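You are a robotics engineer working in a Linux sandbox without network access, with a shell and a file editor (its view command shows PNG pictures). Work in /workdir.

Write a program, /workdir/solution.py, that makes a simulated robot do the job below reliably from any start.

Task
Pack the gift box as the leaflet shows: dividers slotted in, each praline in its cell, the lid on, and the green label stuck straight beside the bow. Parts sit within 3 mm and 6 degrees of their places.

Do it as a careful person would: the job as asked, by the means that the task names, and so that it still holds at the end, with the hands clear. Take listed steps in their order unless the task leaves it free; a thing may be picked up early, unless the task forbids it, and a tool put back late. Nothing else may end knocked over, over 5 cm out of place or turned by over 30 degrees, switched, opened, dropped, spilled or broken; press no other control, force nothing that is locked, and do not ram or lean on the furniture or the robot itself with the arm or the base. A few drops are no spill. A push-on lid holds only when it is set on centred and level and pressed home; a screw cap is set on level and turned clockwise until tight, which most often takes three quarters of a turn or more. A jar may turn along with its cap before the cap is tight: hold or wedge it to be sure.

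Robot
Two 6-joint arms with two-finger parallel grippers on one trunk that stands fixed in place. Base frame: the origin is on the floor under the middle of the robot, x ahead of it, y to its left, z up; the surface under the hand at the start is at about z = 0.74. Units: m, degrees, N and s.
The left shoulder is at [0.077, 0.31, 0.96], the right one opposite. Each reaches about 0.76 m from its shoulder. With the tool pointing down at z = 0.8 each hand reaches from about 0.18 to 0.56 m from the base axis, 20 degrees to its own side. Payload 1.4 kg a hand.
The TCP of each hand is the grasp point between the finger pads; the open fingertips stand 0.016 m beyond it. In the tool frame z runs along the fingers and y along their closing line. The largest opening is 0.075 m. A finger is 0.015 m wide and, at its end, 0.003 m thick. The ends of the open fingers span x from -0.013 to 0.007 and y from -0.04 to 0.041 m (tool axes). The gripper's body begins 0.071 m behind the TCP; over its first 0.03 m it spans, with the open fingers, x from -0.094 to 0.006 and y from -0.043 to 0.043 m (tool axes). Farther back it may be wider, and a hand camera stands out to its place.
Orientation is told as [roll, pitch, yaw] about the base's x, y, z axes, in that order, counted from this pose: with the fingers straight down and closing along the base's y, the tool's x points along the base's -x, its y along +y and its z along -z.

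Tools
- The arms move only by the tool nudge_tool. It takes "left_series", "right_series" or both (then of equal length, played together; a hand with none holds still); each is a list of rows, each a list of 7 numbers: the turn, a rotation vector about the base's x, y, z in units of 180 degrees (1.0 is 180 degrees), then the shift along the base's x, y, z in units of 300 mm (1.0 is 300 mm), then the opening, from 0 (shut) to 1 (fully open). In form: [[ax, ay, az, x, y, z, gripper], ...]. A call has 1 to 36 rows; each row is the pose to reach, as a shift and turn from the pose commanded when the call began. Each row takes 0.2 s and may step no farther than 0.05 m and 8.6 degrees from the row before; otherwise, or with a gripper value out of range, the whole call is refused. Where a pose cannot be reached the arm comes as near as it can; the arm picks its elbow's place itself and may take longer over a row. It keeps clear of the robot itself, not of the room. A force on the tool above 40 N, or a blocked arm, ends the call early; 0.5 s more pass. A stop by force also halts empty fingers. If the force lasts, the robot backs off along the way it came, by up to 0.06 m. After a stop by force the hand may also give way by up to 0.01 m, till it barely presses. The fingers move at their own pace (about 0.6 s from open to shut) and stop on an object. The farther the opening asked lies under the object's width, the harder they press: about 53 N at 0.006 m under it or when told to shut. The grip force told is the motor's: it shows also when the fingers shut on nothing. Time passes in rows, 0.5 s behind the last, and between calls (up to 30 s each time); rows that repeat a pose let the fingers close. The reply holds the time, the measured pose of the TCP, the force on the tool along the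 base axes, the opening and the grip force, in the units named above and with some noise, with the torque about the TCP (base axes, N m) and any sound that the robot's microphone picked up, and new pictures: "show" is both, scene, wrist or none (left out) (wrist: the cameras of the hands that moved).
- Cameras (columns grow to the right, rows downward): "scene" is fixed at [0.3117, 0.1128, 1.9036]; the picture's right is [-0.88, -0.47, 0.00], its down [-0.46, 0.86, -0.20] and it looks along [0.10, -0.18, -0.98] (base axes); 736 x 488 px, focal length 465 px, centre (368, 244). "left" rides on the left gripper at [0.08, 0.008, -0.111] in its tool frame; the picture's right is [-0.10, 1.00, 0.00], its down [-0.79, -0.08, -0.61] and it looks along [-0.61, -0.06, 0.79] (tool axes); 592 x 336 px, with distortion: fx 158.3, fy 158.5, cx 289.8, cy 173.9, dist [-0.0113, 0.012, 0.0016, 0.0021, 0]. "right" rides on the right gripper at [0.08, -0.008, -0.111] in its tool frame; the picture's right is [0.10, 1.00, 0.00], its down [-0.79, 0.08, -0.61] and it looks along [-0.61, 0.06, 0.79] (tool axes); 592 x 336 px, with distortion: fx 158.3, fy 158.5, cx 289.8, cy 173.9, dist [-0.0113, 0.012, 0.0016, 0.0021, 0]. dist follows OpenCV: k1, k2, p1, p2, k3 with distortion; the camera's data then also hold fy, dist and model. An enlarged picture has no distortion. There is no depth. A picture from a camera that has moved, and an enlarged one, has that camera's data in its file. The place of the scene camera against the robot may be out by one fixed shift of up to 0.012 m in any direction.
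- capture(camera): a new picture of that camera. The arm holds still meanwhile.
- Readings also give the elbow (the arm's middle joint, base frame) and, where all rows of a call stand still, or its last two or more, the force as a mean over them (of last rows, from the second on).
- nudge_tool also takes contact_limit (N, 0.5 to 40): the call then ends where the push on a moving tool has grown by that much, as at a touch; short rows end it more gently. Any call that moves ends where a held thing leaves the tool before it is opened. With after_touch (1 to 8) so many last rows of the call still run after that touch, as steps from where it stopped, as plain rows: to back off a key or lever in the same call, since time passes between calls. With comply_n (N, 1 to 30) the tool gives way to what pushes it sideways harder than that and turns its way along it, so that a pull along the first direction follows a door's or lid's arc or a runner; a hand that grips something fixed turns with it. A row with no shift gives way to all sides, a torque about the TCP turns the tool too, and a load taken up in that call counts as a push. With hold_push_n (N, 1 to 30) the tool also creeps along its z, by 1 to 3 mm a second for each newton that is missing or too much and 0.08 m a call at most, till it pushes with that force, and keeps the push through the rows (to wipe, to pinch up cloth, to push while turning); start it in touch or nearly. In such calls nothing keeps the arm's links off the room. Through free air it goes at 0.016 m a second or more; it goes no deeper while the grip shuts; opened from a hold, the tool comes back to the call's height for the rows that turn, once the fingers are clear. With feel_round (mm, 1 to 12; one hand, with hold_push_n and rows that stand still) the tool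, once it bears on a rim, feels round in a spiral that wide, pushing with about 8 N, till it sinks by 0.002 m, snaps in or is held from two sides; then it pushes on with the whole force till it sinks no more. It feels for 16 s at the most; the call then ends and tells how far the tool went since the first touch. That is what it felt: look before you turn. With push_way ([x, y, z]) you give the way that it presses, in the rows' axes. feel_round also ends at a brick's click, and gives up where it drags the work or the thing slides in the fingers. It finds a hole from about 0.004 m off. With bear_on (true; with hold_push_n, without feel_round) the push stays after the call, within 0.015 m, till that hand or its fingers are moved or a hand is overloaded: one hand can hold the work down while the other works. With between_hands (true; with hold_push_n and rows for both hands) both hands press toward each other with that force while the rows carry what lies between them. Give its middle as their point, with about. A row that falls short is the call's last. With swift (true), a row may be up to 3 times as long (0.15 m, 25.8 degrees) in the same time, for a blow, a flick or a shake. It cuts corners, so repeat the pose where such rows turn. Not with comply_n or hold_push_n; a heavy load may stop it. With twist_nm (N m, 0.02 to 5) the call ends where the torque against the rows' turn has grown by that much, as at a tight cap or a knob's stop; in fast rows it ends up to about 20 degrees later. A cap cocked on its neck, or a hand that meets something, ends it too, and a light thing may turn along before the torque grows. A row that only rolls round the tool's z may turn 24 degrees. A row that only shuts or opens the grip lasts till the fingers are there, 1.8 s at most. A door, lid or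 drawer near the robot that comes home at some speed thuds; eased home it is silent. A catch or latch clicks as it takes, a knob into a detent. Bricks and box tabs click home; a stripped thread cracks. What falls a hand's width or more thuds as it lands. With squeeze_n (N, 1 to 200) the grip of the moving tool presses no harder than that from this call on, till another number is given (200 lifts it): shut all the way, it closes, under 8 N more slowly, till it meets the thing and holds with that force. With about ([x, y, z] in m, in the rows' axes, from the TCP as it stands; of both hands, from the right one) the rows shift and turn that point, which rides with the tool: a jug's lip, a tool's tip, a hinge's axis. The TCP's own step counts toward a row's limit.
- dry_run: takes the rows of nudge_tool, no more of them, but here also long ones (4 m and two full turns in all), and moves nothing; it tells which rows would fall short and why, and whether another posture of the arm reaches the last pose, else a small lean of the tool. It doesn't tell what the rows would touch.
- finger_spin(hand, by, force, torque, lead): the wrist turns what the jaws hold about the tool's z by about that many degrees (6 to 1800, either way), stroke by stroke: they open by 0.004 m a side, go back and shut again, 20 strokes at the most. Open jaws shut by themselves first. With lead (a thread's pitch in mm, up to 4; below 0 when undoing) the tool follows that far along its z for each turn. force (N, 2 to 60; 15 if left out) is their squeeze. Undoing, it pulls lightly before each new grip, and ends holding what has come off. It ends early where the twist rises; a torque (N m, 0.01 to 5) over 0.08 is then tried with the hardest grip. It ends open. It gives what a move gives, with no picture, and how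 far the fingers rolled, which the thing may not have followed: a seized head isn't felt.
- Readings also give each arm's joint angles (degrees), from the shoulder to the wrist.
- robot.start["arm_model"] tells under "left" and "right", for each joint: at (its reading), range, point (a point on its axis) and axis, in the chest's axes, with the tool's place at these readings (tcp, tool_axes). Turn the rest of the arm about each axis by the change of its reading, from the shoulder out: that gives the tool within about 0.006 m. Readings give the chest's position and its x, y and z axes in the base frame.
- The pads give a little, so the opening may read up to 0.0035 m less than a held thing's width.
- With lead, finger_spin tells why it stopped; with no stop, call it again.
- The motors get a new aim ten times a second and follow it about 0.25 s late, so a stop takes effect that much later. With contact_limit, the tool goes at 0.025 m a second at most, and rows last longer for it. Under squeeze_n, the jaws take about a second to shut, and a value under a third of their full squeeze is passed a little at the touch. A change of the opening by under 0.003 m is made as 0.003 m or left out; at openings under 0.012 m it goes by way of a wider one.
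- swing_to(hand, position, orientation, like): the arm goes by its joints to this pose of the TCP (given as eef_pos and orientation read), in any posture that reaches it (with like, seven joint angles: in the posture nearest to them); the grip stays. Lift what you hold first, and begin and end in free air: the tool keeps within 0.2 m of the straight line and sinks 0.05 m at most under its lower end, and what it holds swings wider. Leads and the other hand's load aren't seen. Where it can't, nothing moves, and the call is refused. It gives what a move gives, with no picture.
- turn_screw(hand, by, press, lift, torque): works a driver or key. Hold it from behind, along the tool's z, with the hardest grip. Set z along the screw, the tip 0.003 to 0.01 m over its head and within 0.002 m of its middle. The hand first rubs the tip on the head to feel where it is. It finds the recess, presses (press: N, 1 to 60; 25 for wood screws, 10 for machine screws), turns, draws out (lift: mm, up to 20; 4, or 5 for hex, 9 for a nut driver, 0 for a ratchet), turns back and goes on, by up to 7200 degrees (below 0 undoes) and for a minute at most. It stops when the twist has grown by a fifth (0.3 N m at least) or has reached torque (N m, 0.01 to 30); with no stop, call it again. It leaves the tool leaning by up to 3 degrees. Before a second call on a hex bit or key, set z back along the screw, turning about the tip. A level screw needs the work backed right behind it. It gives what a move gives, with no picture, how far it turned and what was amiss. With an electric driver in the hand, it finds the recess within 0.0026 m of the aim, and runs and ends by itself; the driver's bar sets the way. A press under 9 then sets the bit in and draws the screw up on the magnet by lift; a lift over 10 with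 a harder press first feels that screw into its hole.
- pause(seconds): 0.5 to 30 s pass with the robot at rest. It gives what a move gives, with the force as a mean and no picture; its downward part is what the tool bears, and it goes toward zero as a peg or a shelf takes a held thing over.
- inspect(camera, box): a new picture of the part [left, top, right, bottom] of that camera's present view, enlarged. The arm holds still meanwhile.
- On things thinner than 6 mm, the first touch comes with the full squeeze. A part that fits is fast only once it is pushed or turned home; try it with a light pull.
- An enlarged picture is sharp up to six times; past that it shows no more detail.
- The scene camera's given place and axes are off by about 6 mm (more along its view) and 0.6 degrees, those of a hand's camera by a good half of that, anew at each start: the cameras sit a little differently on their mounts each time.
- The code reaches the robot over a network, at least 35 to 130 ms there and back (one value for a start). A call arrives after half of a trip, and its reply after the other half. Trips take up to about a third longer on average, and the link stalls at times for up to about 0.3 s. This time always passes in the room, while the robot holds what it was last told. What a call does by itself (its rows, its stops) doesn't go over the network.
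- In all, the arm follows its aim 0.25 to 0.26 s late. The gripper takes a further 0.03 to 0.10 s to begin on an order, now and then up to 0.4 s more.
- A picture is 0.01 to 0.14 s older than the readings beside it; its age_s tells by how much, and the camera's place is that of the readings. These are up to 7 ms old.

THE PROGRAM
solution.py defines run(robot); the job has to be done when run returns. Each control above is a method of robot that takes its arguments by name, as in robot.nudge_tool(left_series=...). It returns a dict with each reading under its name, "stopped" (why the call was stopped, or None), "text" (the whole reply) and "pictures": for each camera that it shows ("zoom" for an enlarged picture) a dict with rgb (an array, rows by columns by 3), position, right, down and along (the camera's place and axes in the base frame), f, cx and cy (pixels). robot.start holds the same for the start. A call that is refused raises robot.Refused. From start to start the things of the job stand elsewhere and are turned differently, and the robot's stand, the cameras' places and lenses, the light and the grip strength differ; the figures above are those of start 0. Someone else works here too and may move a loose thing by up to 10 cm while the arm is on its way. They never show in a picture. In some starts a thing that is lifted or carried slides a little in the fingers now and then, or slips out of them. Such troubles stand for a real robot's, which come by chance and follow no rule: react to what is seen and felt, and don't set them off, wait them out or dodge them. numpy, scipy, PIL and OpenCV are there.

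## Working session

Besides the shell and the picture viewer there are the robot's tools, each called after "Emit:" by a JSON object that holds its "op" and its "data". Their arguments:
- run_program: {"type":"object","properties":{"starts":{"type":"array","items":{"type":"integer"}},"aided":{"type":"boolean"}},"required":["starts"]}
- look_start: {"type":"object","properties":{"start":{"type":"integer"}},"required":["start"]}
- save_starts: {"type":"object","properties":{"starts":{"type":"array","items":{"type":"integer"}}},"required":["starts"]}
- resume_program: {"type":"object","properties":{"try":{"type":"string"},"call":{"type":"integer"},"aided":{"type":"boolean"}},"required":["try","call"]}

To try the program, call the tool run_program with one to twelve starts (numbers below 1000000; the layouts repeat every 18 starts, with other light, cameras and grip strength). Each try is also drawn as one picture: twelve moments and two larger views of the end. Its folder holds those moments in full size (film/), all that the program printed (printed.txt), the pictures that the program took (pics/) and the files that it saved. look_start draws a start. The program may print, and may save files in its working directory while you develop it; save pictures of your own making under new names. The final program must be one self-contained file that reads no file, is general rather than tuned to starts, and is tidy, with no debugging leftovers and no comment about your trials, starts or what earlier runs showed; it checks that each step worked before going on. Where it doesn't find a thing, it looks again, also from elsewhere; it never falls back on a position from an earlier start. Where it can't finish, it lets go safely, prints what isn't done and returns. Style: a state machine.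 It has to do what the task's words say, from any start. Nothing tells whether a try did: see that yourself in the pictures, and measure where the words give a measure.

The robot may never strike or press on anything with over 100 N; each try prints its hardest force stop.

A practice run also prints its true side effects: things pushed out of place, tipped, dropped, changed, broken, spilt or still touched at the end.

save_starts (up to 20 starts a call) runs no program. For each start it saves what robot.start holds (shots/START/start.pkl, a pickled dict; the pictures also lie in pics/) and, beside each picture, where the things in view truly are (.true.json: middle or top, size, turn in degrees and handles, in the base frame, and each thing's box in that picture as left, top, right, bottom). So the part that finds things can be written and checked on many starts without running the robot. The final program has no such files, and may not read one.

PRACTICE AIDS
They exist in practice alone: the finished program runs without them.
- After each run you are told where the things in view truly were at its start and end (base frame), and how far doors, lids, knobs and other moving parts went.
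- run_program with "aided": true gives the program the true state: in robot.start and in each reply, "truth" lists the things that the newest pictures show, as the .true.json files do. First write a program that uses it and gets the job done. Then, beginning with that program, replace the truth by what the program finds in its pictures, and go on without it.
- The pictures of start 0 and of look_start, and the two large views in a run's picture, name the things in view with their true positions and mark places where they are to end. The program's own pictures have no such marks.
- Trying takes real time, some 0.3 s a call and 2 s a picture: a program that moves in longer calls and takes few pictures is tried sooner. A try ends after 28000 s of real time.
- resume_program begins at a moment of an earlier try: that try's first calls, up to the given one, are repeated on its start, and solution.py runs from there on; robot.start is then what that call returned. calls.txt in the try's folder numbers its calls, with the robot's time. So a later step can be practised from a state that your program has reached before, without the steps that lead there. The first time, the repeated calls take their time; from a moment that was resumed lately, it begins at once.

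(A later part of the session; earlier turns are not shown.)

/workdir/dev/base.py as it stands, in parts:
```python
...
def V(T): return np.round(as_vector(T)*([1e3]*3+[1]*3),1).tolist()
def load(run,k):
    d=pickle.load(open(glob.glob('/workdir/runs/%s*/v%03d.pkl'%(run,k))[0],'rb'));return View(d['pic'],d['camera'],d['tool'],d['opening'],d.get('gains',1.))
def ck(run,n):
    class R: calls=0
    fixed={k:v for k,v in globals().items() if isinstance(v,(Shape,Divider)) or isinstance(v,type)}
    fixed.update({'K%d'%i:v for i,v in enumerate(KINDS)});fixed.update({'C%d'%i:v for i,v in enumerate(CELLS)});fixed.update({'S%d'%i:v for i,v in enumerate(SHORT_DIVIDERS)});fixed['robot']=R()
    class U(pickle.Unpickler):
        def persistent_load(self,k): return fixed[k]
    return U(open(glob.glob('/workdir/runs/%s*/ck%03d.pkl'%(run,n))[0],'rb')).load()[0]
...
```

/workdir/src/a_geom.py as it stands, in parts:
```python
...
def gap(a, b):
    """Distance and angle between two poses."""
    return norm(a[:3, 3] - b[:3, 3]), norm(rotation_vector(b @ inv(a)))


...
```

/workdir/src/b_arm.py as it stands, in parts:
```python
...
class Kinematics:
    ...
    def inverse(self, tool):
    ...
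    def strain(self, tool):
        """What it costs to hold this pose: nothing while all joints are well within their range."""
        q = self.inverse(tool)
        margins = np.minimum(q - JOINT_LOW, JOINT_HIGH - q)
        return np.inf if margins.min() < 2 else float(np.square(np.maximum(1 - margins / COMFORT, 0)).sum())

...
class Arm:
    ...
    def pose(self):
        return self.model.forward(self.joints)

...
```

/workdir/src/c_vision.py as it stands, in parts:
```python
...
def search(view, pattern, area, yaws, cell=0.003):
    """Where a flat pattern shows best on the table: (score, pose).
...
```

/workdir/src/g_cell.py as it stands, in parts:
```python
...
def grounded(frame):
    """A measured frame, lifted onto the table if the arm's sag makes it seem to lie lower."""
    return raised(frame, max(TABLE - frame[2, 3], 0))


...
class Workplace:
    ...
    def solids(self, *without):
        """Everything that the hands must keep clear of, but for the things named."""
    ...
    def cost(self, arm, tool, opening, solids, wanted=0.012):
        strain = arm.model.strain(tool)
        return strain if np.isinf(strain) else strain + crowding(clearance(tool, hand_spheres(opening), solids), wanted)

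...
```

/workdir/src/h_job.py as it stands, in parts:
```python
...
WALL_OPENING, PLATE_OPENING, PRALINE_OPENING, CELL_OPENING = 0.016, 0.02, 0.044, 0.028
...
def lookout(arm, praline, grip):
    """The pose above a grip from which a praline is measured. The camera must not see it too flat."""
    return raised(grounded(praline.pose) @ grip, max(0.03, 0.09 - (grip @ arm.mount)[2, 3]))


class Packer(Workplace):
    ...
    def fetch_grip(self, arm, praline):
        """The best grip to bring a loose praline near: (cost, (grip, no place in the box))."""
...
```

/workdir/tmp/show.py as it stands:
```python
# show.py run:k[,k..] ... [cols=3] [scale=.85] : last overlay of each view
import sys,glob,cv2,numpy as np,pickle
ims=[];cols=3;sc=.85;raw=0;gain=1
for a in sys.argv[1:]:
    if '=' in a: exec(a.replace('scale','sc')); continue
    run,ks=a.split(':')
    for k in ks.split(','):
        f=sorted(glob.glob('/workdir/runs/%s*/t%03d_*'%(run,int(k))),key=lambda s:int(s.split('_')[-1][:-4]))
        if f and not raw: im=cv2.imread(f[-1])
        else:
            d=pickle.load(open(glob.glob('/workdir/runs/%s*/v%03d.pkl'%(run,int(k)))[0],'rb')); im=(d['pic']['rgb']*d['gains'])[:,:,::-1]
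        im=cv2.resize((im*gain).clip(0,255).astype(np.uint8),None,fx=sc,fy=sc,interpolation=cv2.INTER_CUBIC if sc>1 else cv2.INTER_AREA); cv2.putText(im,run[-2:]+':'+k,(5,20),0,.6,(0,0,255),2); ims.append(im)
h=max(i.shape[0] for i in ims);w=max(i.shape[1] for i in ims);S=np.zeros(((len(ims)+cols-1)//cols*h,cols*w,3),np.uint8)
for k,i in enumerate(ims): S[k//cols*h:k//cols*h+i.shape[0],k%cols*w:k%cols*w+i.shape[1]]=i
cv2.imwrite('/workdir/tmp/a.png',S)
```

```bash
cd /workdir; cat src/d_parts.py; sed -n 1,103p src/f_room.py
```

```text
# ---------------------------------------------------------------------------- the parts

TABLE = 0.74
BOX_LENGTH, BOX_WIDTH, BOX_HEIGHT, WALL, FLOOR, PITCH = 0.239, 0.082, 0.030, 0.003, 0.004, 0.039
DIVIDER_HEIGHT, DIVIDER_THICKNESS, RACK_HEIGHT = 0.016, 0.002, 0.010
LABEL_LENGTH, LABEL_WIDTH, DISPENSER_HEIGHT = 0.06, 0.05, 0.076


@dataclass(eq=False)
class Shape:
    """A kind of thing. Its frame lies in the middle of its underside."""
    name: str
    size: tuple
    edges: callable
    pattern: tuple = None
    share: float = 0.45

    @cached_property
    def corners(self):
        return cuboid(*self.size)


def cuboid(length, width, height, foot=0.0):
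    return np.array([(x * length / 2, y * width / 2, foot + z * height)
                     for x in (-1, 1) for y in (-1, 1) for z in (0, 1)])


def hand_bodies(opening):
    """Corner points of the convex pieces of the two fingers, in the tool's frame."""
    levels = [[(x, opening / 2 + y, z) for x in (0.006, back) for y in (0, thickness)]
              for z, back, thickness in FINGER_SECTIONS]
    return [np.array(a + b) * [1, side, 1] for side in (-1, 1) for a, b in zip(levels, levels[1:])]


def finger_edges(_eye):
    """The outline of the fully open fingertips, in the tool's frame."""
    rows = []
    for side in (-1, 1):
        y = FULL_OPENING / 2
        for start, end, inward, step in (
                ((0.006, y + 0.0034, 0.013), (0.006, y + 0.0068, -0.006), (0, -1, 0), 0.001),
                ((0.005, y, 0.0156), (-0.004, y, 0.0156), (0, 1, 0), 0.001),
                ((-0.0062, y, 0.0141), (-0.017, y, 0.0023), (0, 1, 0), 0.001),
                ((0.006, y + 0.0016, 0.016), (0.006, y + 0.0024, 0.016), (0, 0, -1), 0.0004)):
            rows.append(edge(*np.array([start, end, inward]) * [1, side, 1], step, 0))
    return [(np.vstack(rows), "hand", "not hand")]


def pinching_edges(eye):
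    """The outline of the nearer fingertip on a thin plate, as seen from the side."""
    y = np.sign(eye[1]) * 0.003
    corners = np.array([(0.006, y, -0.02), (0.006, y, FINGERTIP), (-0.005, y, FINGERTIP), (-0.029, y, -0.009)])
    return [(np.vstack([edge(a, b, corners.mean(0) - a, 0.0007, 0.0015) for a, b in zip(corners, corners[1:])]),
             "hand", "not hand")]


def box_edges(eye):
    """The box's outline, the inner edge of its rim and the borders of its golden floor."""
    outer, rims, floor, rim = [outline(BOX.corners, eye)], [], [], UP * BOX_HEIGHT
    for k in range(4):
        out, along = rot_z(90 * k)[:3, :2].T

        def side(a, b, height, inward):
            return edge(out * a - along * b + height, out * a + along * b + height, inward)
        a, b = np.roll([BOX_LENGTH / 2 - WALL, BOX_WIDTH / 2 - WALL], k)
        if eye @ out > a:
            floor.append(side(a, b, rim, out))
        elif eye @ out < a - 0.15 * eye[2]:
            rims.append(side(a, b, rim, -UP))
            rows = side(a, b, UP * FLOOR, UP)
            sight = rows[:, :3] + (eye - rows[:, :3]) * (BOX_HEIGHT - FLOOR) / (eye[2] - FLOOR)
            shown = (np.abs(sight[:, :2]) < [BOX_LENGTH / 2 - WALL, BOX_WIDTH / 2 - WALL]).all(1)
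            floor.append(rows[shown & (np.abs(wrap(rows[:, :3] @ along, PITCH)) > 0.008)])
    return [(np.vstack(rows), inside, outside) for rows, inside, outside in (
        (outer, "reddish", "not reddish"), (rims, "lining", "not lining"), (floor, "reddish", "gold")) if rows]


def rack_edges(eye):
    return [(outline(RACK.corners, eye), "wood", "not wood gold")]


def label_edges(eye):
    return [(outline(LABEL.corners, eye, 0.001), "label", "not label")]


def label_front_edges(_eye):
    """The label's far edge and the sides next to it, in a frame on that edge."""
    half = LABEL_WIDTH / 2
    rows = [edge((-0.012, y, 0), (0, y, 0), (0, -y, 0), 0.0005, 0.001) for y in (-half, half)]
    return [(np.vstack(rows + [edge((0, -half, 0), (0, half, 0), (-1, 0, 0), 0.001)]), "label", "not label")]


BOX = Shape("box", (BOX_LENGTH, BOX_WIDTH, BOX_HEIGHT), box_edges, (0.14, [
    ("maroon", BOX_HEIGHT, 1.0, band(BOX_LENGTH, BOX_WIDTH, 0.005)),
    ("maroon", BOX_HEIGHT, -0.5, within(0.2, 0.02)),
    ("gold", BOX_HEIGHT / 2, 0.3, within(0.2, 0.05))]), 0.35)
RACK = Shape("rack", (0.15, 0.26, RACK_HEIGHT), rack_edges, (0.17, [
    ("wood", RACK_HEIGHT, 1.0, band(0.15, 0.26, 0.012)),
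    ("wood", RACK_HEIGHT, -0.7, band(0.175, 0.285, 0.012))]))
LABEL = Shape("label", (LABEL_LENGTH, LABEL_WIDTH, 0), label_edges, (0.05, [
    ("label", DISPENSER_HEIGHT, 1.0, band(LABEL_LENGTH, LABEL_WIDTH, 0.008)),
    ("label", DISPENSER_HEIGHT, -0.5, band(LABEL_LENGTH + 0.02, LABEL_WIDTH + 0.02, 0.008)),
    ("label", DISPENSER_HEIGHT, -0.3, within(0.012, 0.02, 0.013))]))


@dataclass(eq=False)
class Divider:
    """A divider with its slot in the rack's frame and its place in the box's frame."""
    length: float
    slot: np.ndarray
    place: np.ndarray

    @property
    def size(self):
        return self.length, DIVIDER_THICKNESS, DIVIDER_HEIGHT

    def edges(self, eye):
        return [(outline(cuboid(*self.size), eye, 0.001), "gold", "not gold")]


LONG_DIVIDER = Divider(0.232, pose((0.054, 0, FLOOR), UP * 90), shift(z=FLOOR))
SHORT_DIVIDERS = [Divider(0.075, shift(-0.029, 0.05 * k, FLOOR), pose((-PITCH * k, 0, FLOOR), UP * 90))
                  for k in (0, 1, -1, 2, -2)]
DIVIDERS = (LONG_DIVIDER, *SHORT_DIVIDERS)

LID_LENGTH, LID_WIDTH, LID_HEIGHT, LID_WALL, RIBBON, BOW = 0.244, 0.087, 0.015, 0.002, 0.016, 0.061
LID_SEAT = shift(z=0.018)


def ribbon_edges(eye):
    """The lid's ribbon, from the bow down to the foot of the nearer side."""
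    near, half, top = np.sign(eye[1]) * (LID_WIDTH / 2 + 0.0008), RIBBON / 2, LID_HEIGHT + 0.0005
    rows = [edge((x, y, top), (x, near, z), (-x, 0, 0), 0.0007, 0.001)
            for x in (-half, half) for y, z in ((0.3 * near, top), (near, 0))]
    end = 0 if abs(eye[1]) > abs(near) else top
    rows.append(edge((-half, near, end), (half, near, end), (0, -near, top - end), 0.0007))
    return [(np.vstack(rows), "gold", "not gold")]


def lid_edges(eye):
    rim = outline(LID.corners, eye, 0.003)
    return [(rim[np.abs(rim[:, 0]) > RIBBON], "not gold", "not gold")] + ribbon_edges(eye)


def package_edges(eye):
    """Both borders of the box's rim as it shows through the clear lid, and the foot of a wall in plain view."""
    rows = []
    for k in range(4):
        out, along = rot_z(90 * k)[:3, :2].T
        a, b = np.roll([BOX_LENGTH / 2, BOX_WIDTH / 2], k)
        plain = eye @ out > a + 0.4 * eye[2]
        for middle, inward in ((out * (a - WALL) + UP * BOX_HEIGHT, out),
                               (out * a, UP) if plain else (out * a + UP * BOX_HEIGHT, -out)):
            rows.append(edge(middle - along * b, middle + along * b, inward, trim=0.005))
    return [(np.vstack(rows), "veiled", "not veiled")]


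def bow_pattern(height):
    return [("gold", height, 0.7, within(RIBBON, LID_WIDTH)), ("gold", height + 0.01, 0.3, within(BOW, RIBBON))]


LID = Shape("lid", (LID_LENGTH, LID_WIDTH, LID_HEIGHT), lid_edges, (
    0.08, bow_pattern(LID_HEIGHT) + [("gold", LID_HEIGHT, -2.0, band(0.12, 0.12, 0.012))]))
PACKAGE = Shape("closed box", (LID_LENGTH, LID_WIDTH, LID_SEAT[2, 3] + LID_HEIGHT), package_edges, (
    0.14, bow_pattern(BOX_HEIGHT)[:1] + [("veiled", BOX_HEIGHT, 0.7, band(BOX_LENGTH, BOX_WIDTH, 0.005))]), 0.35)
LABEL_PLACE, LABEL_FRONT = pose((0.0748, 0, PACKAGE.size[2] + 0.0013), UP * 90), shift(LABEL_LENGTH / 2)


def turned(profile, sides=28):
    """Corner points of a body with these (radius, height) pairs, given in millimetres."""
    angles = np.radians(90 + np.arange(sides) * 360 / sides)
    return np.array([(r * np.cos(a), r * np.sin(a), z) for r, z in profile for a in angles]) / 1000


def rounded_block(width, height, radius):
    ball = [rot_z(a)[:3, :3] @ rot_y(b)[:3, 0] for a in range(0, 360, 45) for b in range(-90, 91, 45)]
    return (cuboid(width - 2 * radius, width - 2 * radius, height - 2 * radius, radius)[:, None]
            + radius * np.array(ball)).reshape(-1, 3)


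DOME = turned(((13.5, 0), (13.5, 11), (12.4, 16), (9.3, 19.8), (4.5, 21.7), (1, 22)))
NUT = turned(((5.3, 17.5), (5.3, 19.6), (3, 21.6)))


@dataclass(eq=False)
class Kind:
    """A kind of praline. It has flats every `flats` degrees and looks the same every `period`."""
    name: str
    colour: str
    body: np.ndarray
    width: float = 0.027
    flats: float = 0
    period: float = 0
    roughness: float = 0.0003

    @property
    def spot_height(self):
        return 0.021 if self.colour == "cream" else 0.012

    def spots(self, view, area):
        rings = ((self.colour, 0.008, 0.75), (self.colour, 0.004, 0.25), (self.colour, 0.02, -1.3), ("label", 0.02, -1.0))
        if self.colour == "cream":
            rings = ("milk", 0.0012, 1.0), ("not cream", 0.0085, -0.4), ("brown", 0.0085, -1.0)
        return spots(view, rings, self.spot_height, area)

    def resting(self, lean):
        """The praline's own frame when it rests on the origin with its top leaning this far toward x."""
        frame = rot_y(lean) @ shift(z=-0.01)
        return shift(z=-apply(frame, self.body)[:, 2].min()) @ frame

    def locate(self, view, point, heights, spread, yaw=0.0, lean=0):
        """The best fit along the line of sight to a praline at this point, tried at these heights."""
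        ray, fits = point + UP * self.spot_height - view.camera[:3, 3], []
        period = 360 if lean % 180 else self.flats
        for height in heights:
            guess = pose(point + ray * (height - point[2]) / ray[2], UP * yaw)
            fits.append(self.fit(view, guess, (*spread, 15 if period else 0.1), np.arange(0, period or 1, 15), lean=lean))
            if fits[-1].share > 0.8:
                break
        return max(fits, key=lambda fit: fit.share)

    def fit(self, view, guess, spread, yaws=(0,), on_gold=False, lean=0):
        """Fits the patch of colour first and the exact outline then. A white praline's patch is its nut."""
        white = self.colour == "cream"
        body, nut = (apply(self.resting(lean), corners) for corners in (self.body, NUT))

        def patch(eye):
            if white:
                return [(outline(nut, eye, 0.0005), "brown", "not brown")]
            return [(outline(body, eye, 0.001), *(("not gold", "gold") if on_gold else (self.colour, "not " + self.colour)))]

        def exact(eye):
            rim = outline(body, eye, 0.001)
            return [(rim, "any", "any")] + patch(eye) if white else [(rim, "any", "any" if on_gold else "not " + self.colour)]
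        size = view.focal / norm(guess[:3, 3] - view.camera[:3, 3])
        reaches = [max(2.0, reach * size) for reach in (0.007, 0.004, 0.002, 0.001)]
        rough = max((track(view, patch, guess @ rot_z(yaw), spread, reaches, None, self.roughness) for yaw in yaws),
                    key=lambda fit: fit.share)
        fit = track(view, exact, at(guess[:3, 3], rough.pose), spread, (reaches[-1], 3, 2), rough.pose, self.roughness)
        fit.share = min(fit.share, 3 * rough.share)
        if self.period > self.flats and not lean:
            x, y = np.meshgrid(*[np.linspace(-0.008, 0.008, 33)] * 2)
            top = view.sample(view.light, view.project(apply(fit.pose, np.stack([x, y, np.full_like(x, 0.0208)], -1))))
            fit.pose = fit.pose @ rot_z(90 * (len(yaws) > 1 and top.mean(1).std() > top.mean(0).std()))
        return fit


KINDS = (Kind("dark dome", "dark", DOME * 0.989),
         Kind("white nut", "cream", turned(((12.8, 0), (13.5, 16.2), (12.3, 18)))),
         Kind("square milk", "milk", rounded_block(0.0247, 0.02, 0.002), 0.025, 90, 180),
         Kind("pink fluted", "pink", DOME, roughness=0.0008),
         Kind("green pistachio", "green", turned(((14.6, 0), (14.6, 16.5), (11.75, 20.6)), 6), 0.025, 60, 60),
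         Kind("red dome", "red", DOME * 0.984))


@dataclass(eq=False)
class Praline:
    kind: Kind
    pose: np.ndarray
    lean: float = 0
    staged: bool = False
    size = (0.029, 0.029, 0.022)


# The leaflet's back row from left to right, then its front row; places are in the box's frame.
CELLS = ([Praline(kind, shift((k - 2.5) * PITCH, PITCH / 2, FLOOR)) for k, kind in enumerate(KINDS)]
         + [Praline(kind, shift((k - 2.5) * PITCH, -PITCH / 2, FLOOR)) for k, kind in enumerate(KINDS[::-1])])


# ---------------------------------------------------------------------------- keeping clear


@dataclass
class Solid:
    """An upright block with rounded vertical edges that stands on its frame's origin."""
    frame: np.ndarray
    size: tuple
    radius: float = 0.0

    def distance(self, points):
        local = (points - self.frame[:3, 3]) @ self.frame[:3, :3]
        flat = np.abs(local[:, :2]) - np.array(self.size[:2]) / 2 + self.radius
        beside = norm(np.maximum(flat, 0), axis=1) + np.minimum(flat.max(1), 0) - self.radius
        above = local[:, 2] - self.size[2]
        return np.hypot(np.maximum(beside, 0), np.maximum(above, 0)) + np.minimum(np.maximum(beside, above), 0)


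TABLE_TOP = Solid(shift(z=TABLE), (9, 9, 0))
ROBOT_BASE = Solid(shift(z=TABLE), (0.33, 0.85, 0.113))


@lru_cache(maxsize=None)
def hand_spheres(opening):
    """The hand as rows of (x, y, z, radius) in the tool's frame."""
    depths, backs, thicknesses = FINGER_SECTIONS[::-1].T
    rows = []
    for z in (FINGERTIP, 0.011, 0.006, 0.0, -0.008, -0.018, -0.03, -0.048, -0.068):
        back, thickness = np.interp(z, depths, backs), np.interp(z, depths, thicknesses)
        for x in np.linspace(0.006, back, 3 + int(-back / 0.012)):
            rows += [(x, side * (opening / 2 + y), z, 0) for side in (-1, 1) for y in (0, thickness)]
    rows += [(x, y, -0.086, 0.016) for x in (-0.08, -0.044, -0.008) for y in (-0.03, 0, 0.03)]
    rows += [(-0.044, 0, z, 0.04) for z in (-0.13, -0.17, -0.21)]
    rows += [(x, 0, -0.121, 0.008) for x in (0.02, 0.04, 0.06)] + [(0.088, 0, -0.121, 0.019)]
    return np.array(rows)


def clearance(tool, spheres, solids):
    points = apply(tool, spheres[:, :3])
    return min((solid.distance(points) - spheres[:, 3]).min() for solid in solids)


def crowding(room, wanted):
    """What it costs to have less room than wanted; touching is out of the question."""
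    return np.inf if room < 0.0005 else 4 * max(1 - room / wanted, 0) ** 2


def best_of(options, cost, slack=0.0):
    """The lowest total cost, to within the slack, and its choice.

    An option is (base cost, *choice), and cost(*choice) adds to it.
    """
    lowest, best = np.inf, None
    for base, *choice in sorted(options, key=lambda option: option[0]):
        if base + slack >= lowest:
            break
        total = base + cost(*choice)
        if total < lowest:
            lowest, best = total, choice
    return lowest, best


def cheapest(options, cost, what, slack=0.0):
    best = best_of(options, cost, slack)[1]
    if best is None:
        raise Setback("there is no way to " + what)
    return best[0] if len(best) == 1 else best


def box_walls(box):
    walls = [(shift(y=side * (BOX_WIDTH - WALL) / 2), (BOX_LENGTH, WALL, BOX_HEIGHT)) for side in (-1, 1)]
    walls += [(shift(x=side * (BOX_LENGTH - WALL) / 2), (WALL, BOX_WIDTH, BOX_HEIGHT)) for side in (-1, 1)]
    return [Solid(box @ frame, size) for frame, size in walls]


def footprint(thing, frame=np.eye(4), step=0.02):
    """Points all over the underside of a thing, as spheres without a radius."""
    xs, ys = (np.linspace(-side / 2, side / 2, 2 + int(side / step)) for side in thing.size[:2])
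    return np.pad(apply(frame, [(x, y, 0.002) for x in xs for y in ys]), ((0, 0), (0, 1)))


def plate_grip(along, depth, tilt, turn):
    """The tool on an upright plate that runs along x, with the fingers' lowest corner at this height."""
    lean = rot_z(turn) @ rot_y(-tilt) @ FINGERS_DOWN @ shift(z=-FINGERTIP)
    return shift(along, 0, depth + 0.006 * abs(np.sin(np.radians(tilt)))) @ lean


def label_grip(pitch):
    """The tool on the label's free end, with the fingers sloping down to it at this angle."""
    return shift(0.012 - LABEL_LENGTH / 2) @ rot_y(pitch - 90) @ rot_z(90) @ FINGERS_DOWN @ shift(z=-FINGERTIP)


def round_grip(direction, tilt, height):
    """The tool round an upright axis, with the fingers' lowest corner at this height."""
    lean = rot_z(direction) @ rot_y(-tilt) @ FINGERS_DOWN @ shift(z=0.004 - FINGERTIP)
    return shift(z=height - apply(lean, (0.006, 0, FINGERTIP))[2]) @ lean


def hook_grip(direction, tilt, roll, beyond):
    """The shut fingers, lying flat, with their tips this far beyond a praline's axis and just under its top."""
    return rot_z(direction) @ shift(beyond, 0, 0.016) @ rot_y(-tilt) @ rot_z(roll) @ FINGERS_DOWN @ shift(z=-FINGERTIP)
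```

```bash
cd /workdir; ls runs/033_start66 | grep -v '^[tv]\|^ck' ; ls runs/033_start66 | grep '^v4[3-9]' | tr '\n' ' '; grep -v settle runs/033_start66/log.txt | awk -F'[][]' '$2>=420' | cut -c1-170 | head -70
```

```text
calls.txt
film
film.png
log.txt
pics
printed.txt
solution.py
v439.pkl v444.pkl v448.pkl v450.pkl v452.pkl v455.pkl v458.pkl v462.pkl v464.pkl v466.pkl v469.pkl v472.pkl v476.pkl v478.pkl v480.pkl v483.pkl v486.pkl v490.pkl v492.pkl v494.pkl v497.pkl [420] check white nut 0.00 [0.0, 0.2, -0.0, -0.0, 0.0, -0.0] 
[420] SETBACK the white nut praline is not in its cell
[420] STATE recover 975.7 962
[422] STATE choose 980.5 964
[422] STATE search_praline 980.5 964
[424] measure box 0.51 [350.2, -135.7, 742.5, 1.9, 0.2, 159.4]
[424] recognise box 0.81 0.52 [350.2, -135.7, 742.6, 1.9, 0.2, 159.4]
[425] stray white nut 0.68 [-65.5, 55.0, 0.4, -0.6, -1.4, -159.4] 1
[427] STATE choose 995.5 982
[427] STATE take_praline 995.5 982
[429] praline white nut 0 0.81 [395.3, -209.8, 738.9, 0.1, 1.2, 0.0]
[429] take right fetch_grip 1.06 [-6.6, 2.0, 23.5, 21.3, 143.7, -6.7]
[433] pinch 0.0292
[433] STATE choose 1015.1 1000
[433] STATE stage_praline 1015.1 1000
[433] stage [310.0, 30.0, 740.0, 0.0, 0.0, 69.2]
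[437] STATE choose 1024.8 1015
[437] STATE take_praline 1024.8 1015
[439] praline white nut 1 0.77 [307.6, 27.9, 738.9, 0.5, 0.6, 69.4]
[439] take right packing_grip 0.01 [-3.0, 0.8, 29.0, 21.6, 163.7, -2.8]
[442] pinch 0.0292
[442] STATE choose 1037.8 1027
[442] STATE place_praline 1037.8 1027
[444] measure box 0.01 [350.3, -135.4, 743.3, 1.9, 0.8, 159.3]
[444] recognise box 0.53 0.44 [318.4, -103.9, 747.2, 3.7, 4.5, 75.4]
[444] SETBACK the box is not where it was
[444] STATE recover 1042.0 1038
[446] STATE choose 1048.5 1052
[446] STATE look_again 1048.5 1052
[448] recognise box 0.63 0.17 [255.8, -11.7, 739.9, -1.4, 0.7, -127.6]
[450] recognise box 0.64 0.16 [375.0, 27.8, 746.6, 0.9, 1.3, -130.9]
[452] recognise box 0.67 0.17 [314.3, -81.5, 737.3, -0.9, 0.9, -150.4]
[455] recognise box 0.08 0.02 [401.8, 131.0, 741.3, -1.0, 1.0, -130.5]
[458] recognise box 0.66 0.18 [490.6, -55.0, 743.5, 0.0, 0.3, -143.1]
[458] SETBACK the box is not to be seen
[458] STATE recover 1110.6 1249
[460] STATE choose 1122.9 1273
[460] STATE look_again 1122.9 1273
[462] recognise box 0.64 0.17 [266.7, -0.5, 743.7, 0.4, -1.1, -127.4]
[464] recognise box 0.65 0.16 [376.4, 34.3, 746.6, 1.1, 0.4, -130.9]
[466] recognise box 0.67 0.17 [314.7, -82.2, 739.3, -0.1, -0.2, -149.9]
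[469] recognise box 0.08 0.02 [401.9, 132.1, 740.7, -1.3, 0.9, -130.8]
[472] recognise box 0.65 0.18 [492.6, -52.6, 743.4, 0.1, 0.2, -143.3]
[472] SETBACK the box is not to be seen
[472] STATE recover 1184.3 1459
[474] STATE choose 1196.6 1481
[474] STATE look_again 1196.6 1481
[476] recognise box 0.64 0.17 [262.5, -2.4, 741.9, -0.3, -0.9, -127.5]
[478] recognise box 0.64 0.16 [369.8, 29.9, 742.4, 0.3, -0.7, -130.2]
[480] recognise box 0.67 0.17 [312.1, -80.7, 738.3, -0.3, 1.5, -150.2]
[483] recognise box 0.08 0.02 [402.2, 132.0, 740.8, -1.3, 0.9, -130.6]
[486] recognise box 0.66 0.19 [493.5, -51.4, 743.2, -1.3, 2.1, -142.8]
[486] SETBACK the box is not to be seen
[486] STATE recover 1258.1 1668
[488] STATE choose 1270.4 1693
[488] STATE look_again 1270.4 1693
[490] recognise box 0.63 0.17 [266.4, -3.0, 748.8, -0.1, 0.3, -127.9]
[492] recognise box 0.64 0.18 [348.1, 7.9, 738.3, -0.2, 0.4, -130.3]
[494] recognise box 0.67 0.17 [311.9, -91.8, 747.7, 1.1, 1.0, -151.0]
[497] recognise box 0.08 0.02 [402.1, 131.2, 741.5, -1.1, 0.7, -130.4]
[500] recognise box 0.67 0.18 [493.2, -51.5, 742.6, -0.0, 0.2, -143.0]
[500] SETBACK the box is not to be seen
[500] STATE recover 1331.7 1880
[502] STATE choose 1343.5 1903
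[502] STATE look_again 1343.5 1903
[504] recognise box 0.63 0.17 [252.3, -14.1, 737.5, -1.8, 0.4, -127.9]
[506] recognise box 0.64 0.18 [350.4, 7.9, 741.3, -0.5, 0.2, -130.0]
[508] recognise box 0.68 0.16 [318.7, -83.0, 740.8, 0.2, -0.1, -150.1]
[511] recognise box 0.08 0.02 [401.7, 131.1, 741.4, -1.3, 1.2, -130.5]
[514] recognise box 0.66 0.18 [493.3, -52.0, 744.3, -0.1, -0.2, -142.8]
```

```bash
cd /workdir; python3 tmp/show.py 033_start66:424,439,444,448,450,452,455,458 raw=1 cols=3 scale=.8; cat runs/033_start66/printed.txt; sed -n 418,446p runs/033_start66/calls.txt | cut -c1-150
```

```text
Giving up: the box is not to be seen
Not done: pack a white nut praline, pack a green pistachio praline, pack a red dome praline, pack a green pistachio praline, pack a pink fluted praline, pack a square milk praline, pack a white nut praline, pack a dark dome praline, put the lid on, stick the label on
418 975.7 s nudge_tool
419 975.7 s inspect
420 976.0 s inspect
421 977.5 s nudge_tool
422 980.5 s nudge_tool
423 987.9 s nudge_tool
424 987.9 s inspect
425 991.0 s inspect
426 995.5 s nudge_tool
427 995.5 s inspect
428 1004.1 s nudge_tool
429 1004.1 s inspect
430 1006.8 s nudge_tool
431 1008.1 s nudge_tool
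432 1009.5 s nudge_tool
433 1015.1 s nudge_tool
434 1020.3 s nudge_tool
435 1022.0 s nudge_tool
436 1022.8 s nudge_tool
437 1024.8 s nudge_tool
438 1027.9 s nudge_tool
439 1027.9 s inspect
440 1030.7 s nudge_tool
441 1032.3 s nudge_tool
442 1037.8 s nudge_tool
443 1042.0 s nudge_tool
444 1042.0 s inspect
445 1046.4 s nudge_tool
446 1048.5 s nudge_tool
```

View /workdir/tmp/a.png

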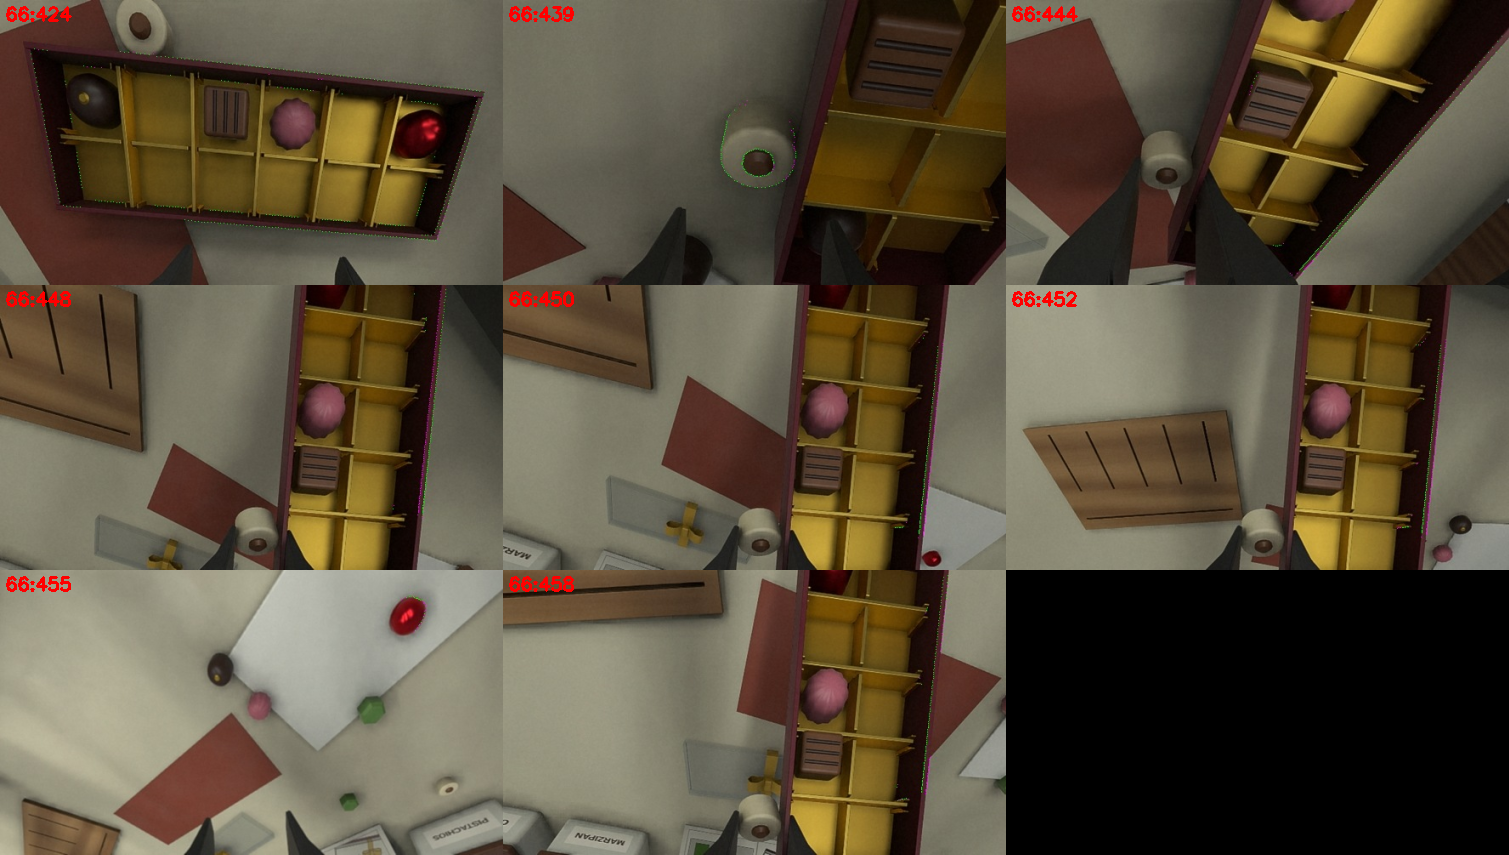

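```bash
cd /workdir; grep -v settle runs/033_start63/log.txt | awk -F'[][]' '$2>=236 && $2<=256' | cut -c1-170 | head -24
cat > tmp/q.py <<'E'
exec(open('/workdir/dev/base.py').read())
j=ck('033_start63',238)
p=min(j.loose,key=lambda p:norm(p.pose[:2,3]-(.391,.145)))
print(p.kind.name,V(p.pose))
c,w=j.fetch_grip(j.left,p); print(c,V(w[0]))
print(j.cost(j.left,grounded(p.pose)@w[0],PRALINE_OPENING,j.solids(p),.007), j.left.model.strain(grounded(p.pose)@w[0]),j.left.model.strain(p.pose@w[0]))
print(gap(j.left.pose,lookout(j.left,p,w[0])))
for o in j.loose: print(o.kind.name,V(o.pose)[:3])
E
python3 tmp/q.py
python3 - <<'E'
import glob,re,collections,numpy as np
d=collections.defaultdict(list)
for f in glob.glob('/workdir/runs/03[023]*/log.txt'):
    k=None
    for l in open(f):
        m=re.search(r'\] praline (\w+)',l)
        if m:k=m.group(1)
        if 'STATE' in l and 'take_praline' not in l: k=None
        m=re.search(r'pinch ([\d.]+)',l)
        if m and k: d[k].append(float(m.group(1))*1e3)
for k,v in d.items(): print(k,len(v),np.percentile(v,[0,2,10,50,90,98,100]).round(1))
E
```

```text
[238] [('p', [478.1, 145.3]), ('p', [503.8, 64.6]), ('g', [697.2, 195.8]), ('r', [499.8, 248.3]), ('r', [474.6, 202.4]), ('g', [609.0, 78.4]), ('s', [443.1, 250.3]), ('s'
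[238] STATE choose 572.8 651
[238] STATE take_praline 572.8 651
[240] praline dark dome 1 0.97 [392.3, 146.2, 743.2, -0.0, -0.0, -0.0]
[242] praline dark dome 1 0.94 [391.5, 145.1, 743.3, 0.0, -0.1, -0.0]
[244] praline dark dome 1 0.97 [391.3, 144.8, 742.9, -0.1, 0.0, 0.0]
[246] praline dark dome 1 0.95 [391.2, 145.1, 743.1, 0.1, -0.2, 0.0]
[248] praline dark dome 1 0.96 [391.5, 145.5, 743.3, 0.1, -0.1, -0.0]
[250] praline dark dome 1 0.97 [391.6, 145.4, 742.9, 0.0, -0.1, -0.0]
[250] SETBACK the dark dome praline keeps moving
[250] STATE recover 590.2 665
[252] STATE choose 594.4 667
[252] STATE take_praline 594.4 667
[254] praline dark dome 1 0.97 [391.3, 145.0, 743.3, 0.0, -0.1, -0.0]
[256] praline dark dome 1 0.90 [391.2, 145.1, 743.3, 0.1, -0.1, -0.0]
dark dome [392.2, 143.1, 740.0, 0.0, 0.0, 0.0]
0.0 [-2.8, 1.3, 24.0, 36.6, 161.2, -4.8]
0.0 0.0 0.0
(np.float64(0.18001019220669112), np.float64(10.37426554465167))
pink fluted [478.1, 145.3, 740.0]
pink fluted [503.8, 64.6, 740.0]
green pistachio [697.2, 195.8, 740.0]
red dome [499.8, 248.3, 740.0]
red dome [474.6, 202.4, 740.0]
green pistachio [609.0, 78.4, 740.0]
square milk [443.1, 250.3, 740.0]
square milk [419.0, 201.4, 740.0]
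white nut [627.6, 231.0, 740.0]
dark dome [400.4, 72.2, 740.0]
dark dome [392.2, 143.1, 740.0]
dark 36 [22.2 22.4 22.8 23.4 23.9 24.7 25.2]
square 32 [23.4 23.5 23.6 23.8 24.1 24.1 24.1]
red 34 [21.4 21.5 22.5 23.2 24.  24.1 24.1]
pink 35 [19.8 21.4 22.6 23.3 24.1 24.7 25.2]
green 28 [22.9 23.1 23.4 23.9 24.1 24.1 24.2]
white 37 [ 0.   0.  25.5 25.8 26.2 29.2 29.2]
```

```bash
cd /workdir; cat > tmp/q.py <<'E'
exec(open('/workdir/dev/base.py').read())
j=ck('033_start63',238)
p=min(j.loose,key=lambda p:norm(p.pose[:2,3]-(.391,.145)))
p.pose=pose((.3915,.1451,.7433))
c,w=j.fetch_grip(j.left,p); print(c,V(w[0]))
L=lookout(j.left,p,w[0]);print(V(L))
for k in (240,242,244,246):
    v=load('033_start63',k); print(V(v.tool),gap(v.tool,L))
print(j.left.offsets, j.left.model.inverse(L), j.left.model.inverse(v.tool))
E
python3 tmp/q.py; sed -n 1,84p src/b_arm.py; grep -n "TEXT" runs/033_start63/log.txt | tail -5
```

```text
0.0 [-2.8, 1.3, 24.0, 36.3, 161.3, -4.8]
[388.7, 146.4, 797.3, 36.3, 161.3, -4.8]
[363.0, 166.5, 786.3, 36.2, 169.5, -1.9] (np.float64(0.034435143595321675), np.float64(8.288480001972932))
[363.2, 169.6, 792.2, 35.8, 169.3, -2.3] (np.float64(0.0348488708971047), np.float64(8.02368191847045))
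[363.3, 168.2, 792.1, 36.0, 169.1, -2.3] (np.float64(0.03387115691315021), np.float64(7.805483727813621))
[365.2, 169.2, 792.9, 35.5, 168.8, -2.4] (np.float64(0.033038040983553375), np.float64(7.521281109048113))
[ 0.64  0.98  0.93  1.8   2.22 -3.04] [ 25.36  26.66 117.06  21.28  90.     0.  ] [ 23.48  27.31 117.18  27.86  89.93  -0.26]

# ---------------------------------------------------------------------------- the arms

FINGERS_DOWN = rot_y(180)
FULL_OPENING = 0.075
FINGERTIP = 0.016
# A finger's cross-sections along the tool's z: (z, x of its slanted edge, thickness).
FINGER_SECTIONS = np.array([(FINGERTIP, -0.005, 0.003), (-0.009, -0.029, 0.008),
                            (-0.03, -0.052, 0.017), (-0.068, -0.094, 0.027)])
UPPER_ARM, FOREARM, WRIST = 0.264, (0.245, 0.06), 0.074
WRIST_TO_TCP = shift(0.1663, 0, -0.044) @ rot_y(90)
TCP_TO_WRIST = inv(WRIST_TO_TCP)
JOINT_LOW = np.array([-148, -88, 22, -88, 2, -118.0])
JOINT_HIGH = np.array([173, 118, 175, 88, 178, 118.0])
COMFORT = np.array([20, 20, 40, 20, 20, 20.0])
FRICTION_BAND = np.array([0.3, 1.15, 0.75, 0.62, 0.65, 0.6])
ALL_BUT_ELBOW, SMOOTH_JOINTS = [0, 1, 3, 4, 5], [0, 3, 4, 5]


class Kinematics:
    """Closed-form model of one arm; side is 1 for the left and -1 for the right one."""

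    def __init__(self, side, displacement=0.0):
        self.side = side
        self.shoulder = np.array([0.06, 0.3 * side, 0.96]) + displacement

    def forward(self, q):
        s = self.side
        return (pose(self.shoulder, (0, 0, -s * q[0])) @ pose((0.02, 0, 0), (0, q[1], 0))
                @ pose((0, 0, UPPER_ARM), (0, q[2] - 90, 0))
                @ pose((FOREARM[0], 0, FOREARM[1]), (0, q[3], 0))
                @ pose((WRIST, 0, 0), (0, 0, s * (q[4] - 90))) @ rot_x(-s * q[5]) @ WRIST_TO_TCP)

    def inverse(self, tool):
        wrist = tool @ TCP_TO_WRIST
        x, y, z = (wrist[:3, 3] - self.shoulder).tolist()
        azimuth = heading((x, y))
        m = (rot_z(-azimuth) @ wrist).tolist()
        pitch = math.atan2(-m[2][0], m[0][0])
        swing, roll = heading((math.hypot(m[0][0], m[2][0]), m[1][0])), heading((m[1][1], -m[1][2]))
        out, rise = math.hypot(x, y) - 0.02 - WRIST * math.cos(pitch), z + WRIST * math.sin(pitch)
        a, b, d = UPPER_ARM, math.hypot(*FOREARM), math.hypot(out, rise)
        bend, lift = (math.degrees(math.acos(max(-1, min(cosine, 1))))
                      for cosine in ((d * d - a * a - b * b) / (2 * a * b), (a * a + d * d - b * b) / (2 * a * d)))
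        upper, elbow = 90 - heading((out, rise)) - lift, bend + heading(FOREARM)
        return np.array([-self.side * azimuth, upper, elbow, math.degrees(pitch) - upper - elbow + 90,
                         90 + self.side * swing, -self.side * roll])

    def nearest(self, tool, q, free, height_weight=1.0):
        """Joint angles that put the TCP at the tool's position, moving only the free joints."""
        def miss(angles):
            now = self.forward(angles)
            return np.r_[(tool[:3, 3] - now[:3, 3]) * [1e3, 1e3, 1e3 * height_weight],
                         rotation_vector(tool @ inv(now)) * [0.3, 0.3, 1.5]]
        q = q.copy()
        for _ in range(2):
            error = miss(q)
            slopes = np.array([error - miss(q + 0.01 * np.eye(6)[j]) for j in free]).T / 0.01
            q[free] += np.linalg.lstsq(slopes, error, rcond=None)[0]
        return q

    def strain(self, tool):
        """What it costs to hold this pose: nothing while all joints are well within their range."""
        q = self.inverse(tool)
        margins = np.minimum(q - JOINT_LOW, JOINT_HIGH - q)
        return np.inf if margins.min() < 2 else float(np.square(np.maximum(1 - margins / COMFORT, 0)).sum())

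    def line(self, start, end, step):
        distance, angle = gap(start, end)
        count = int(max(distance / step, angle / 6)) + 1
        return [np.clip(self.inverse(blend(start, end, (k + 1) / count)), JOINT_LOW, JOINT_HIGH)
                for k in range(count)]

    def azimuth(self, point):
        return heading(np.asarray(point)[:2] - self.shoulder[:2])

    def radius(self, point):
        return norm(np.asarray(point)[:2] - self.shoulder[:2])


class Arm:
    """Moves one arm. Each joint is led by its friction band, so that it stops where it should.

    Poses and joint angles are the readings corrected by the joints' calibrated offsets.
71:[94] TEXT left hand out of reach, approached as far as the arm can: row 23 (row 23: the arm would meet the robot's body; short by 0.01 m and 0.0 degrees)
104:[126] TEXT left hand out of reach, approached as far as the arm can: row 23 (row 23: the arm would meet the robot's body; short by 0.006 m and 0.0 degrees)
132:[151] TEXT left hand out of reach, approached as far as the arm can: row 23 (row 23: the arm would meet the robot's body; short by 0.009 m and 0.0 degrees)
163:[180] TEXT left hand out of reach, approached as far as the arm can: row 23 (row 23: the arm would meet the robot's body; short by 0.006 m and 0.0 degrees)
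194:[209] TEXT left hand out of reach, approached as far as the arm can: row 23 (row 23: the arm would meet the robot's body; short by 0.005 m and 0.0 degrees)
```

```bash
cd /workdir; cat runs/033_start63/printed.txt; ls runs/033_start63/film; python3 - <<'E'
exec(open('/workdir/dev/base.py').read())
for n in (238,250,252):
    j=ck('033_start63',n); r=j.left.readings
    print({k:v for k,v in r.items() if k.startswith('left')}); print(V(j.left.command), j.left.lead)
    print(r['text'][-600:])
print({k.name:V(v) for k,v in j.known.items()})
E
python3 - <<'E'
import cv2,glob,numpy as np
f=sorted(glob.glob('/workdir/runs/033_start63/film/*'))
print(f)
ims=[cv2.imread(x) for x in f[-4:-2]]
cv2.imwrite('/workdir/tmp/a.png',np.hstack(ims))
E
```

```text
Giving up: the dark dome praline keeps moving
Not done: pack a dark dome praline, pack a white nut praline, pack a square milk praline, pack a pink fluted praline, pack a green pistachio praline, pack a red dome praline, pack a red dome praline, pack a green pistachio praline, pack a pink fluted praline, pack a square milk praline, pack a white nut praline, pack a dark dome praline, put the lid on, stick the label on
00_0s.png
01_35s.png
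02_77s.png
03_109s.png
04_141s.png
05_189s.png
06_254s.png
07_315s.png
08_390s.png
09_485s.png
10_636s.png
11_758s.png
{'left_eef_pos': [0.4312, 0.1158, 0.9701], 'left_orientation': [-2.6, -8.2, -21.1], 'left_ft_force': [2.5, -0.8, 0.8], 'left_torque': [0.0, -0.01, 0.0], 'left_opening': 0.0749, 'left_finger_force': 0.0, 'left_joint angles': [25.1, 35.7, 0.0, 59.1, 76.9, 87.9, 4.0], 'left_elbow': [0.2168, 0.2262, 1.1748], 'left_mean force': [0.28, 0.21, 0.0], "left joints allow a turn about the tool's z of": [120.0, -110.0], 'left hand out of reach, approached as far as the arm can': "row 23 (row 23: the arm would meet the robot's body; short by 0.005 m and 0.0 degrees)"}
[451.7, 95.4, 980.3, 33.5, 161.4, -9.1] {1: array([0.57, 0.72, 1.42, 0.25, 0.26, 0.74]), -1: array([-0.12, -1.58, -0.8 , -1.18, -0.26, -0.49])}
_opening: 0.0749
left_finger_force: 0.0
left_joint angles: [25.1, 35.7, 0.0, 59.1, 76.9, 87.9, 4.0]
left_elbow: [0.2168, 0.2262, 1.1748]
right_eef_pos: [0.303, -0.4197, 0.9561]
right_orientation: [1.4, -15.1, -27.4]
right_ft_force: [-0.4, 0.8, 0.0]
right_torque: [0.02, -0.01, -0.03]
right_opening: 0.0086
right_finger_force: 0.1
right_joint angles: [-27.0, -4.5, 0.0, 113.6, 55.7, 88.7, 0.4]
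right_elbow: [0.0589, -0.3001, 1.2231]
left joints allow a turn about the tool's z of: [120.0, -110.0]
chest position: [0.0002, 0.0001, 0.9599]
chest axes: [[1.0, 0.0, 0.0], [0.0, 1.0, 0.0], [0.0, 0.0, 1.0]]
{'left_eef_pos': [0.3694, 0.1584, 0.794], 'left_orientation': [-2.8, -11.2, -20.3], 'left_ft_force': [-0.9, 0.2, -0.7], 'left_torque': [-0.03, 0.0, 0.0], 'left_opening': 0.0442, 'left_finger_force': 0.1, 'left_joint angles': [23.1, 26.8, 0.0, 115.6, 26.3, 87.7, 2.8], 'left_elbow': [0.188, 0.2449, 1.1959], 'left_mean force': [0.28, 0.21, 0.0], "left joints allow a turn about the tool's z of": [120.0, -120.0], 'left hand out of reach, approached as far as the arm can': "row 23 (row 23: the arm would meet the robot's body; short by 0.005 m and 0.0 degrees)"}
[392.3, 136.1, 804.6, 31.4, 158.1, -9.8] {1: array([0.57, 0.72, 1.42, 0.25, 0.26, 0.73]), -1: array([-0.12, -2.18, -0.8 , -1.18, -0.39, -0.6 ])}
t_opening: 0.0442
left_finger_force: 0.1
left_joint angles: [23.1, 26.8, 0.0, 115.6, 26.3, 87.7, 2.8]
left_elbow: [0.188, 0.2449, 1.1959]
right_eef_pos: [0.3031, -0.4198, 0.956]
right_orientation: [1.4, -15.1, -27.4]
right_ft_force: [0.3, 0.1, -0.2]
right_torque: [-0.03, 0.02, -0.05]
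right_opening: 0.0086
right_finger_force: 0.0
right_joint angles: [-27.1, -4.4, 0.0, 113.6, 55.7, 88.7, 0.4]
right_elbow: [0.0601, -0.2999, 1.223]
left joints allow a turn about the tool's z of: [120.0, -120.0]
chest position: [0.0002, 0.0001, 0.9599]
chest axes: [[1.0, 0.0, 0.0], [0.0, 1.0, 0.0], [0.0, 0.0, 1.0]]
{'left_eef_pos': [0.3478, 0.1778, 0.8277], 'left_orientation': [-2.5, -4.2, -18.8], 'left_ft_force': [1.5, -0.4, 0.4], 'left_torque': [0.03, 0.0, -0.01], 'left_opening': 0.0442, 'left_finger_force': 0.1, 'left_joint angles': [21.4, 23.1, 0.0, 112.3, 40.2, 87.7, 2.6], 'left_elbow': [0.175, 0.2551, 1.2029], 'left_mean force': [-1.12, 0.45, -0.19], "left joints allow a turn about the tool's z of": [120.0, -120.0], 'left hand out of reach, approached as far as the arm can': "row 23 (row 23: the arm would meet the robot's body; short by 0.005 m and 0.0 degrees)"}
[369.2, 156.7, 834.9, 30.4, 165.7, -7.4] {1: array([0.57, 0.72, 1.42, 0.25, 0.26, 0.73]), -1: array([-0.12, -2.18, -0.8 , -1.18, -0.39, -0.6 ])}
_opening: 0.0442
left_finger_force: 0.1
left_joint angles: [21.4, 23.1, 0.0, 112.3, 40.2, 87.7, 2.6]
left_elbow: [0.175, 0.2551, 1.2029]
right_eef_pos: [0.3031, -0.4198, 0.956]
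right_orientation: [1.4, -15.1, -27.4]
right_ft_force: [-0.3, -0.8, 0.4]
right_torque: [0.01, -0.01, -0.01]
right_opening: 0.0086
right_finger_force: 0.1
right_joint angles: [-27.1, -4.4, 0.0, 113.6, 55.7, 88.7, 0.4]
right_elbow: [0.0601, -0.2999, 1.223]
left joints allow a turn about the tool's z of: [120.0, -120.0]
chest position: [0.0002, 0.0001, 0.9599]
chest axes: [[1.0, 0.0, 0.0], [0.0, 1.0, 0.0], [0.0, 0.0, 1.0]]
{'box': [329.7, -135.6, 740.5, 0.1, -0.8, 150.1], 'rack': [466.6, -426.9, 737.8, 0.0, 0.7, -9.2], 'lid': [607.8, -98.1, 740.0, 0.0, 0.0, -82.1], 'label': [448.1, 436.6, 816.1, 0.0, 0.0, -1.8]}
['/workdir/runs/033_start63/film/00_0s.png', '/workdir/runs/033_start63/film/01_35s.png', '/workdir/runs/033_start63/film/02_77s.png', '/workdir/runs/033_start63/film/03_109s.png', '/workdir/runs/033_start63/film/04_141s.png', '/workdir/runs/033_start63/film/05_189s.png', '/workdir/runs/033_start63/film/06_254s.png', '/workdir/runs/033_start63/film/07_315s.png', '/workdir/runs/033_start63/film/08_390s.png', '/workdir/runs/033_start63/film/09_485s.png', '/workdir/runs/033_start63/film/10_636s.png', '/workdir/runs/033_start63/film/11_758s.png']
```

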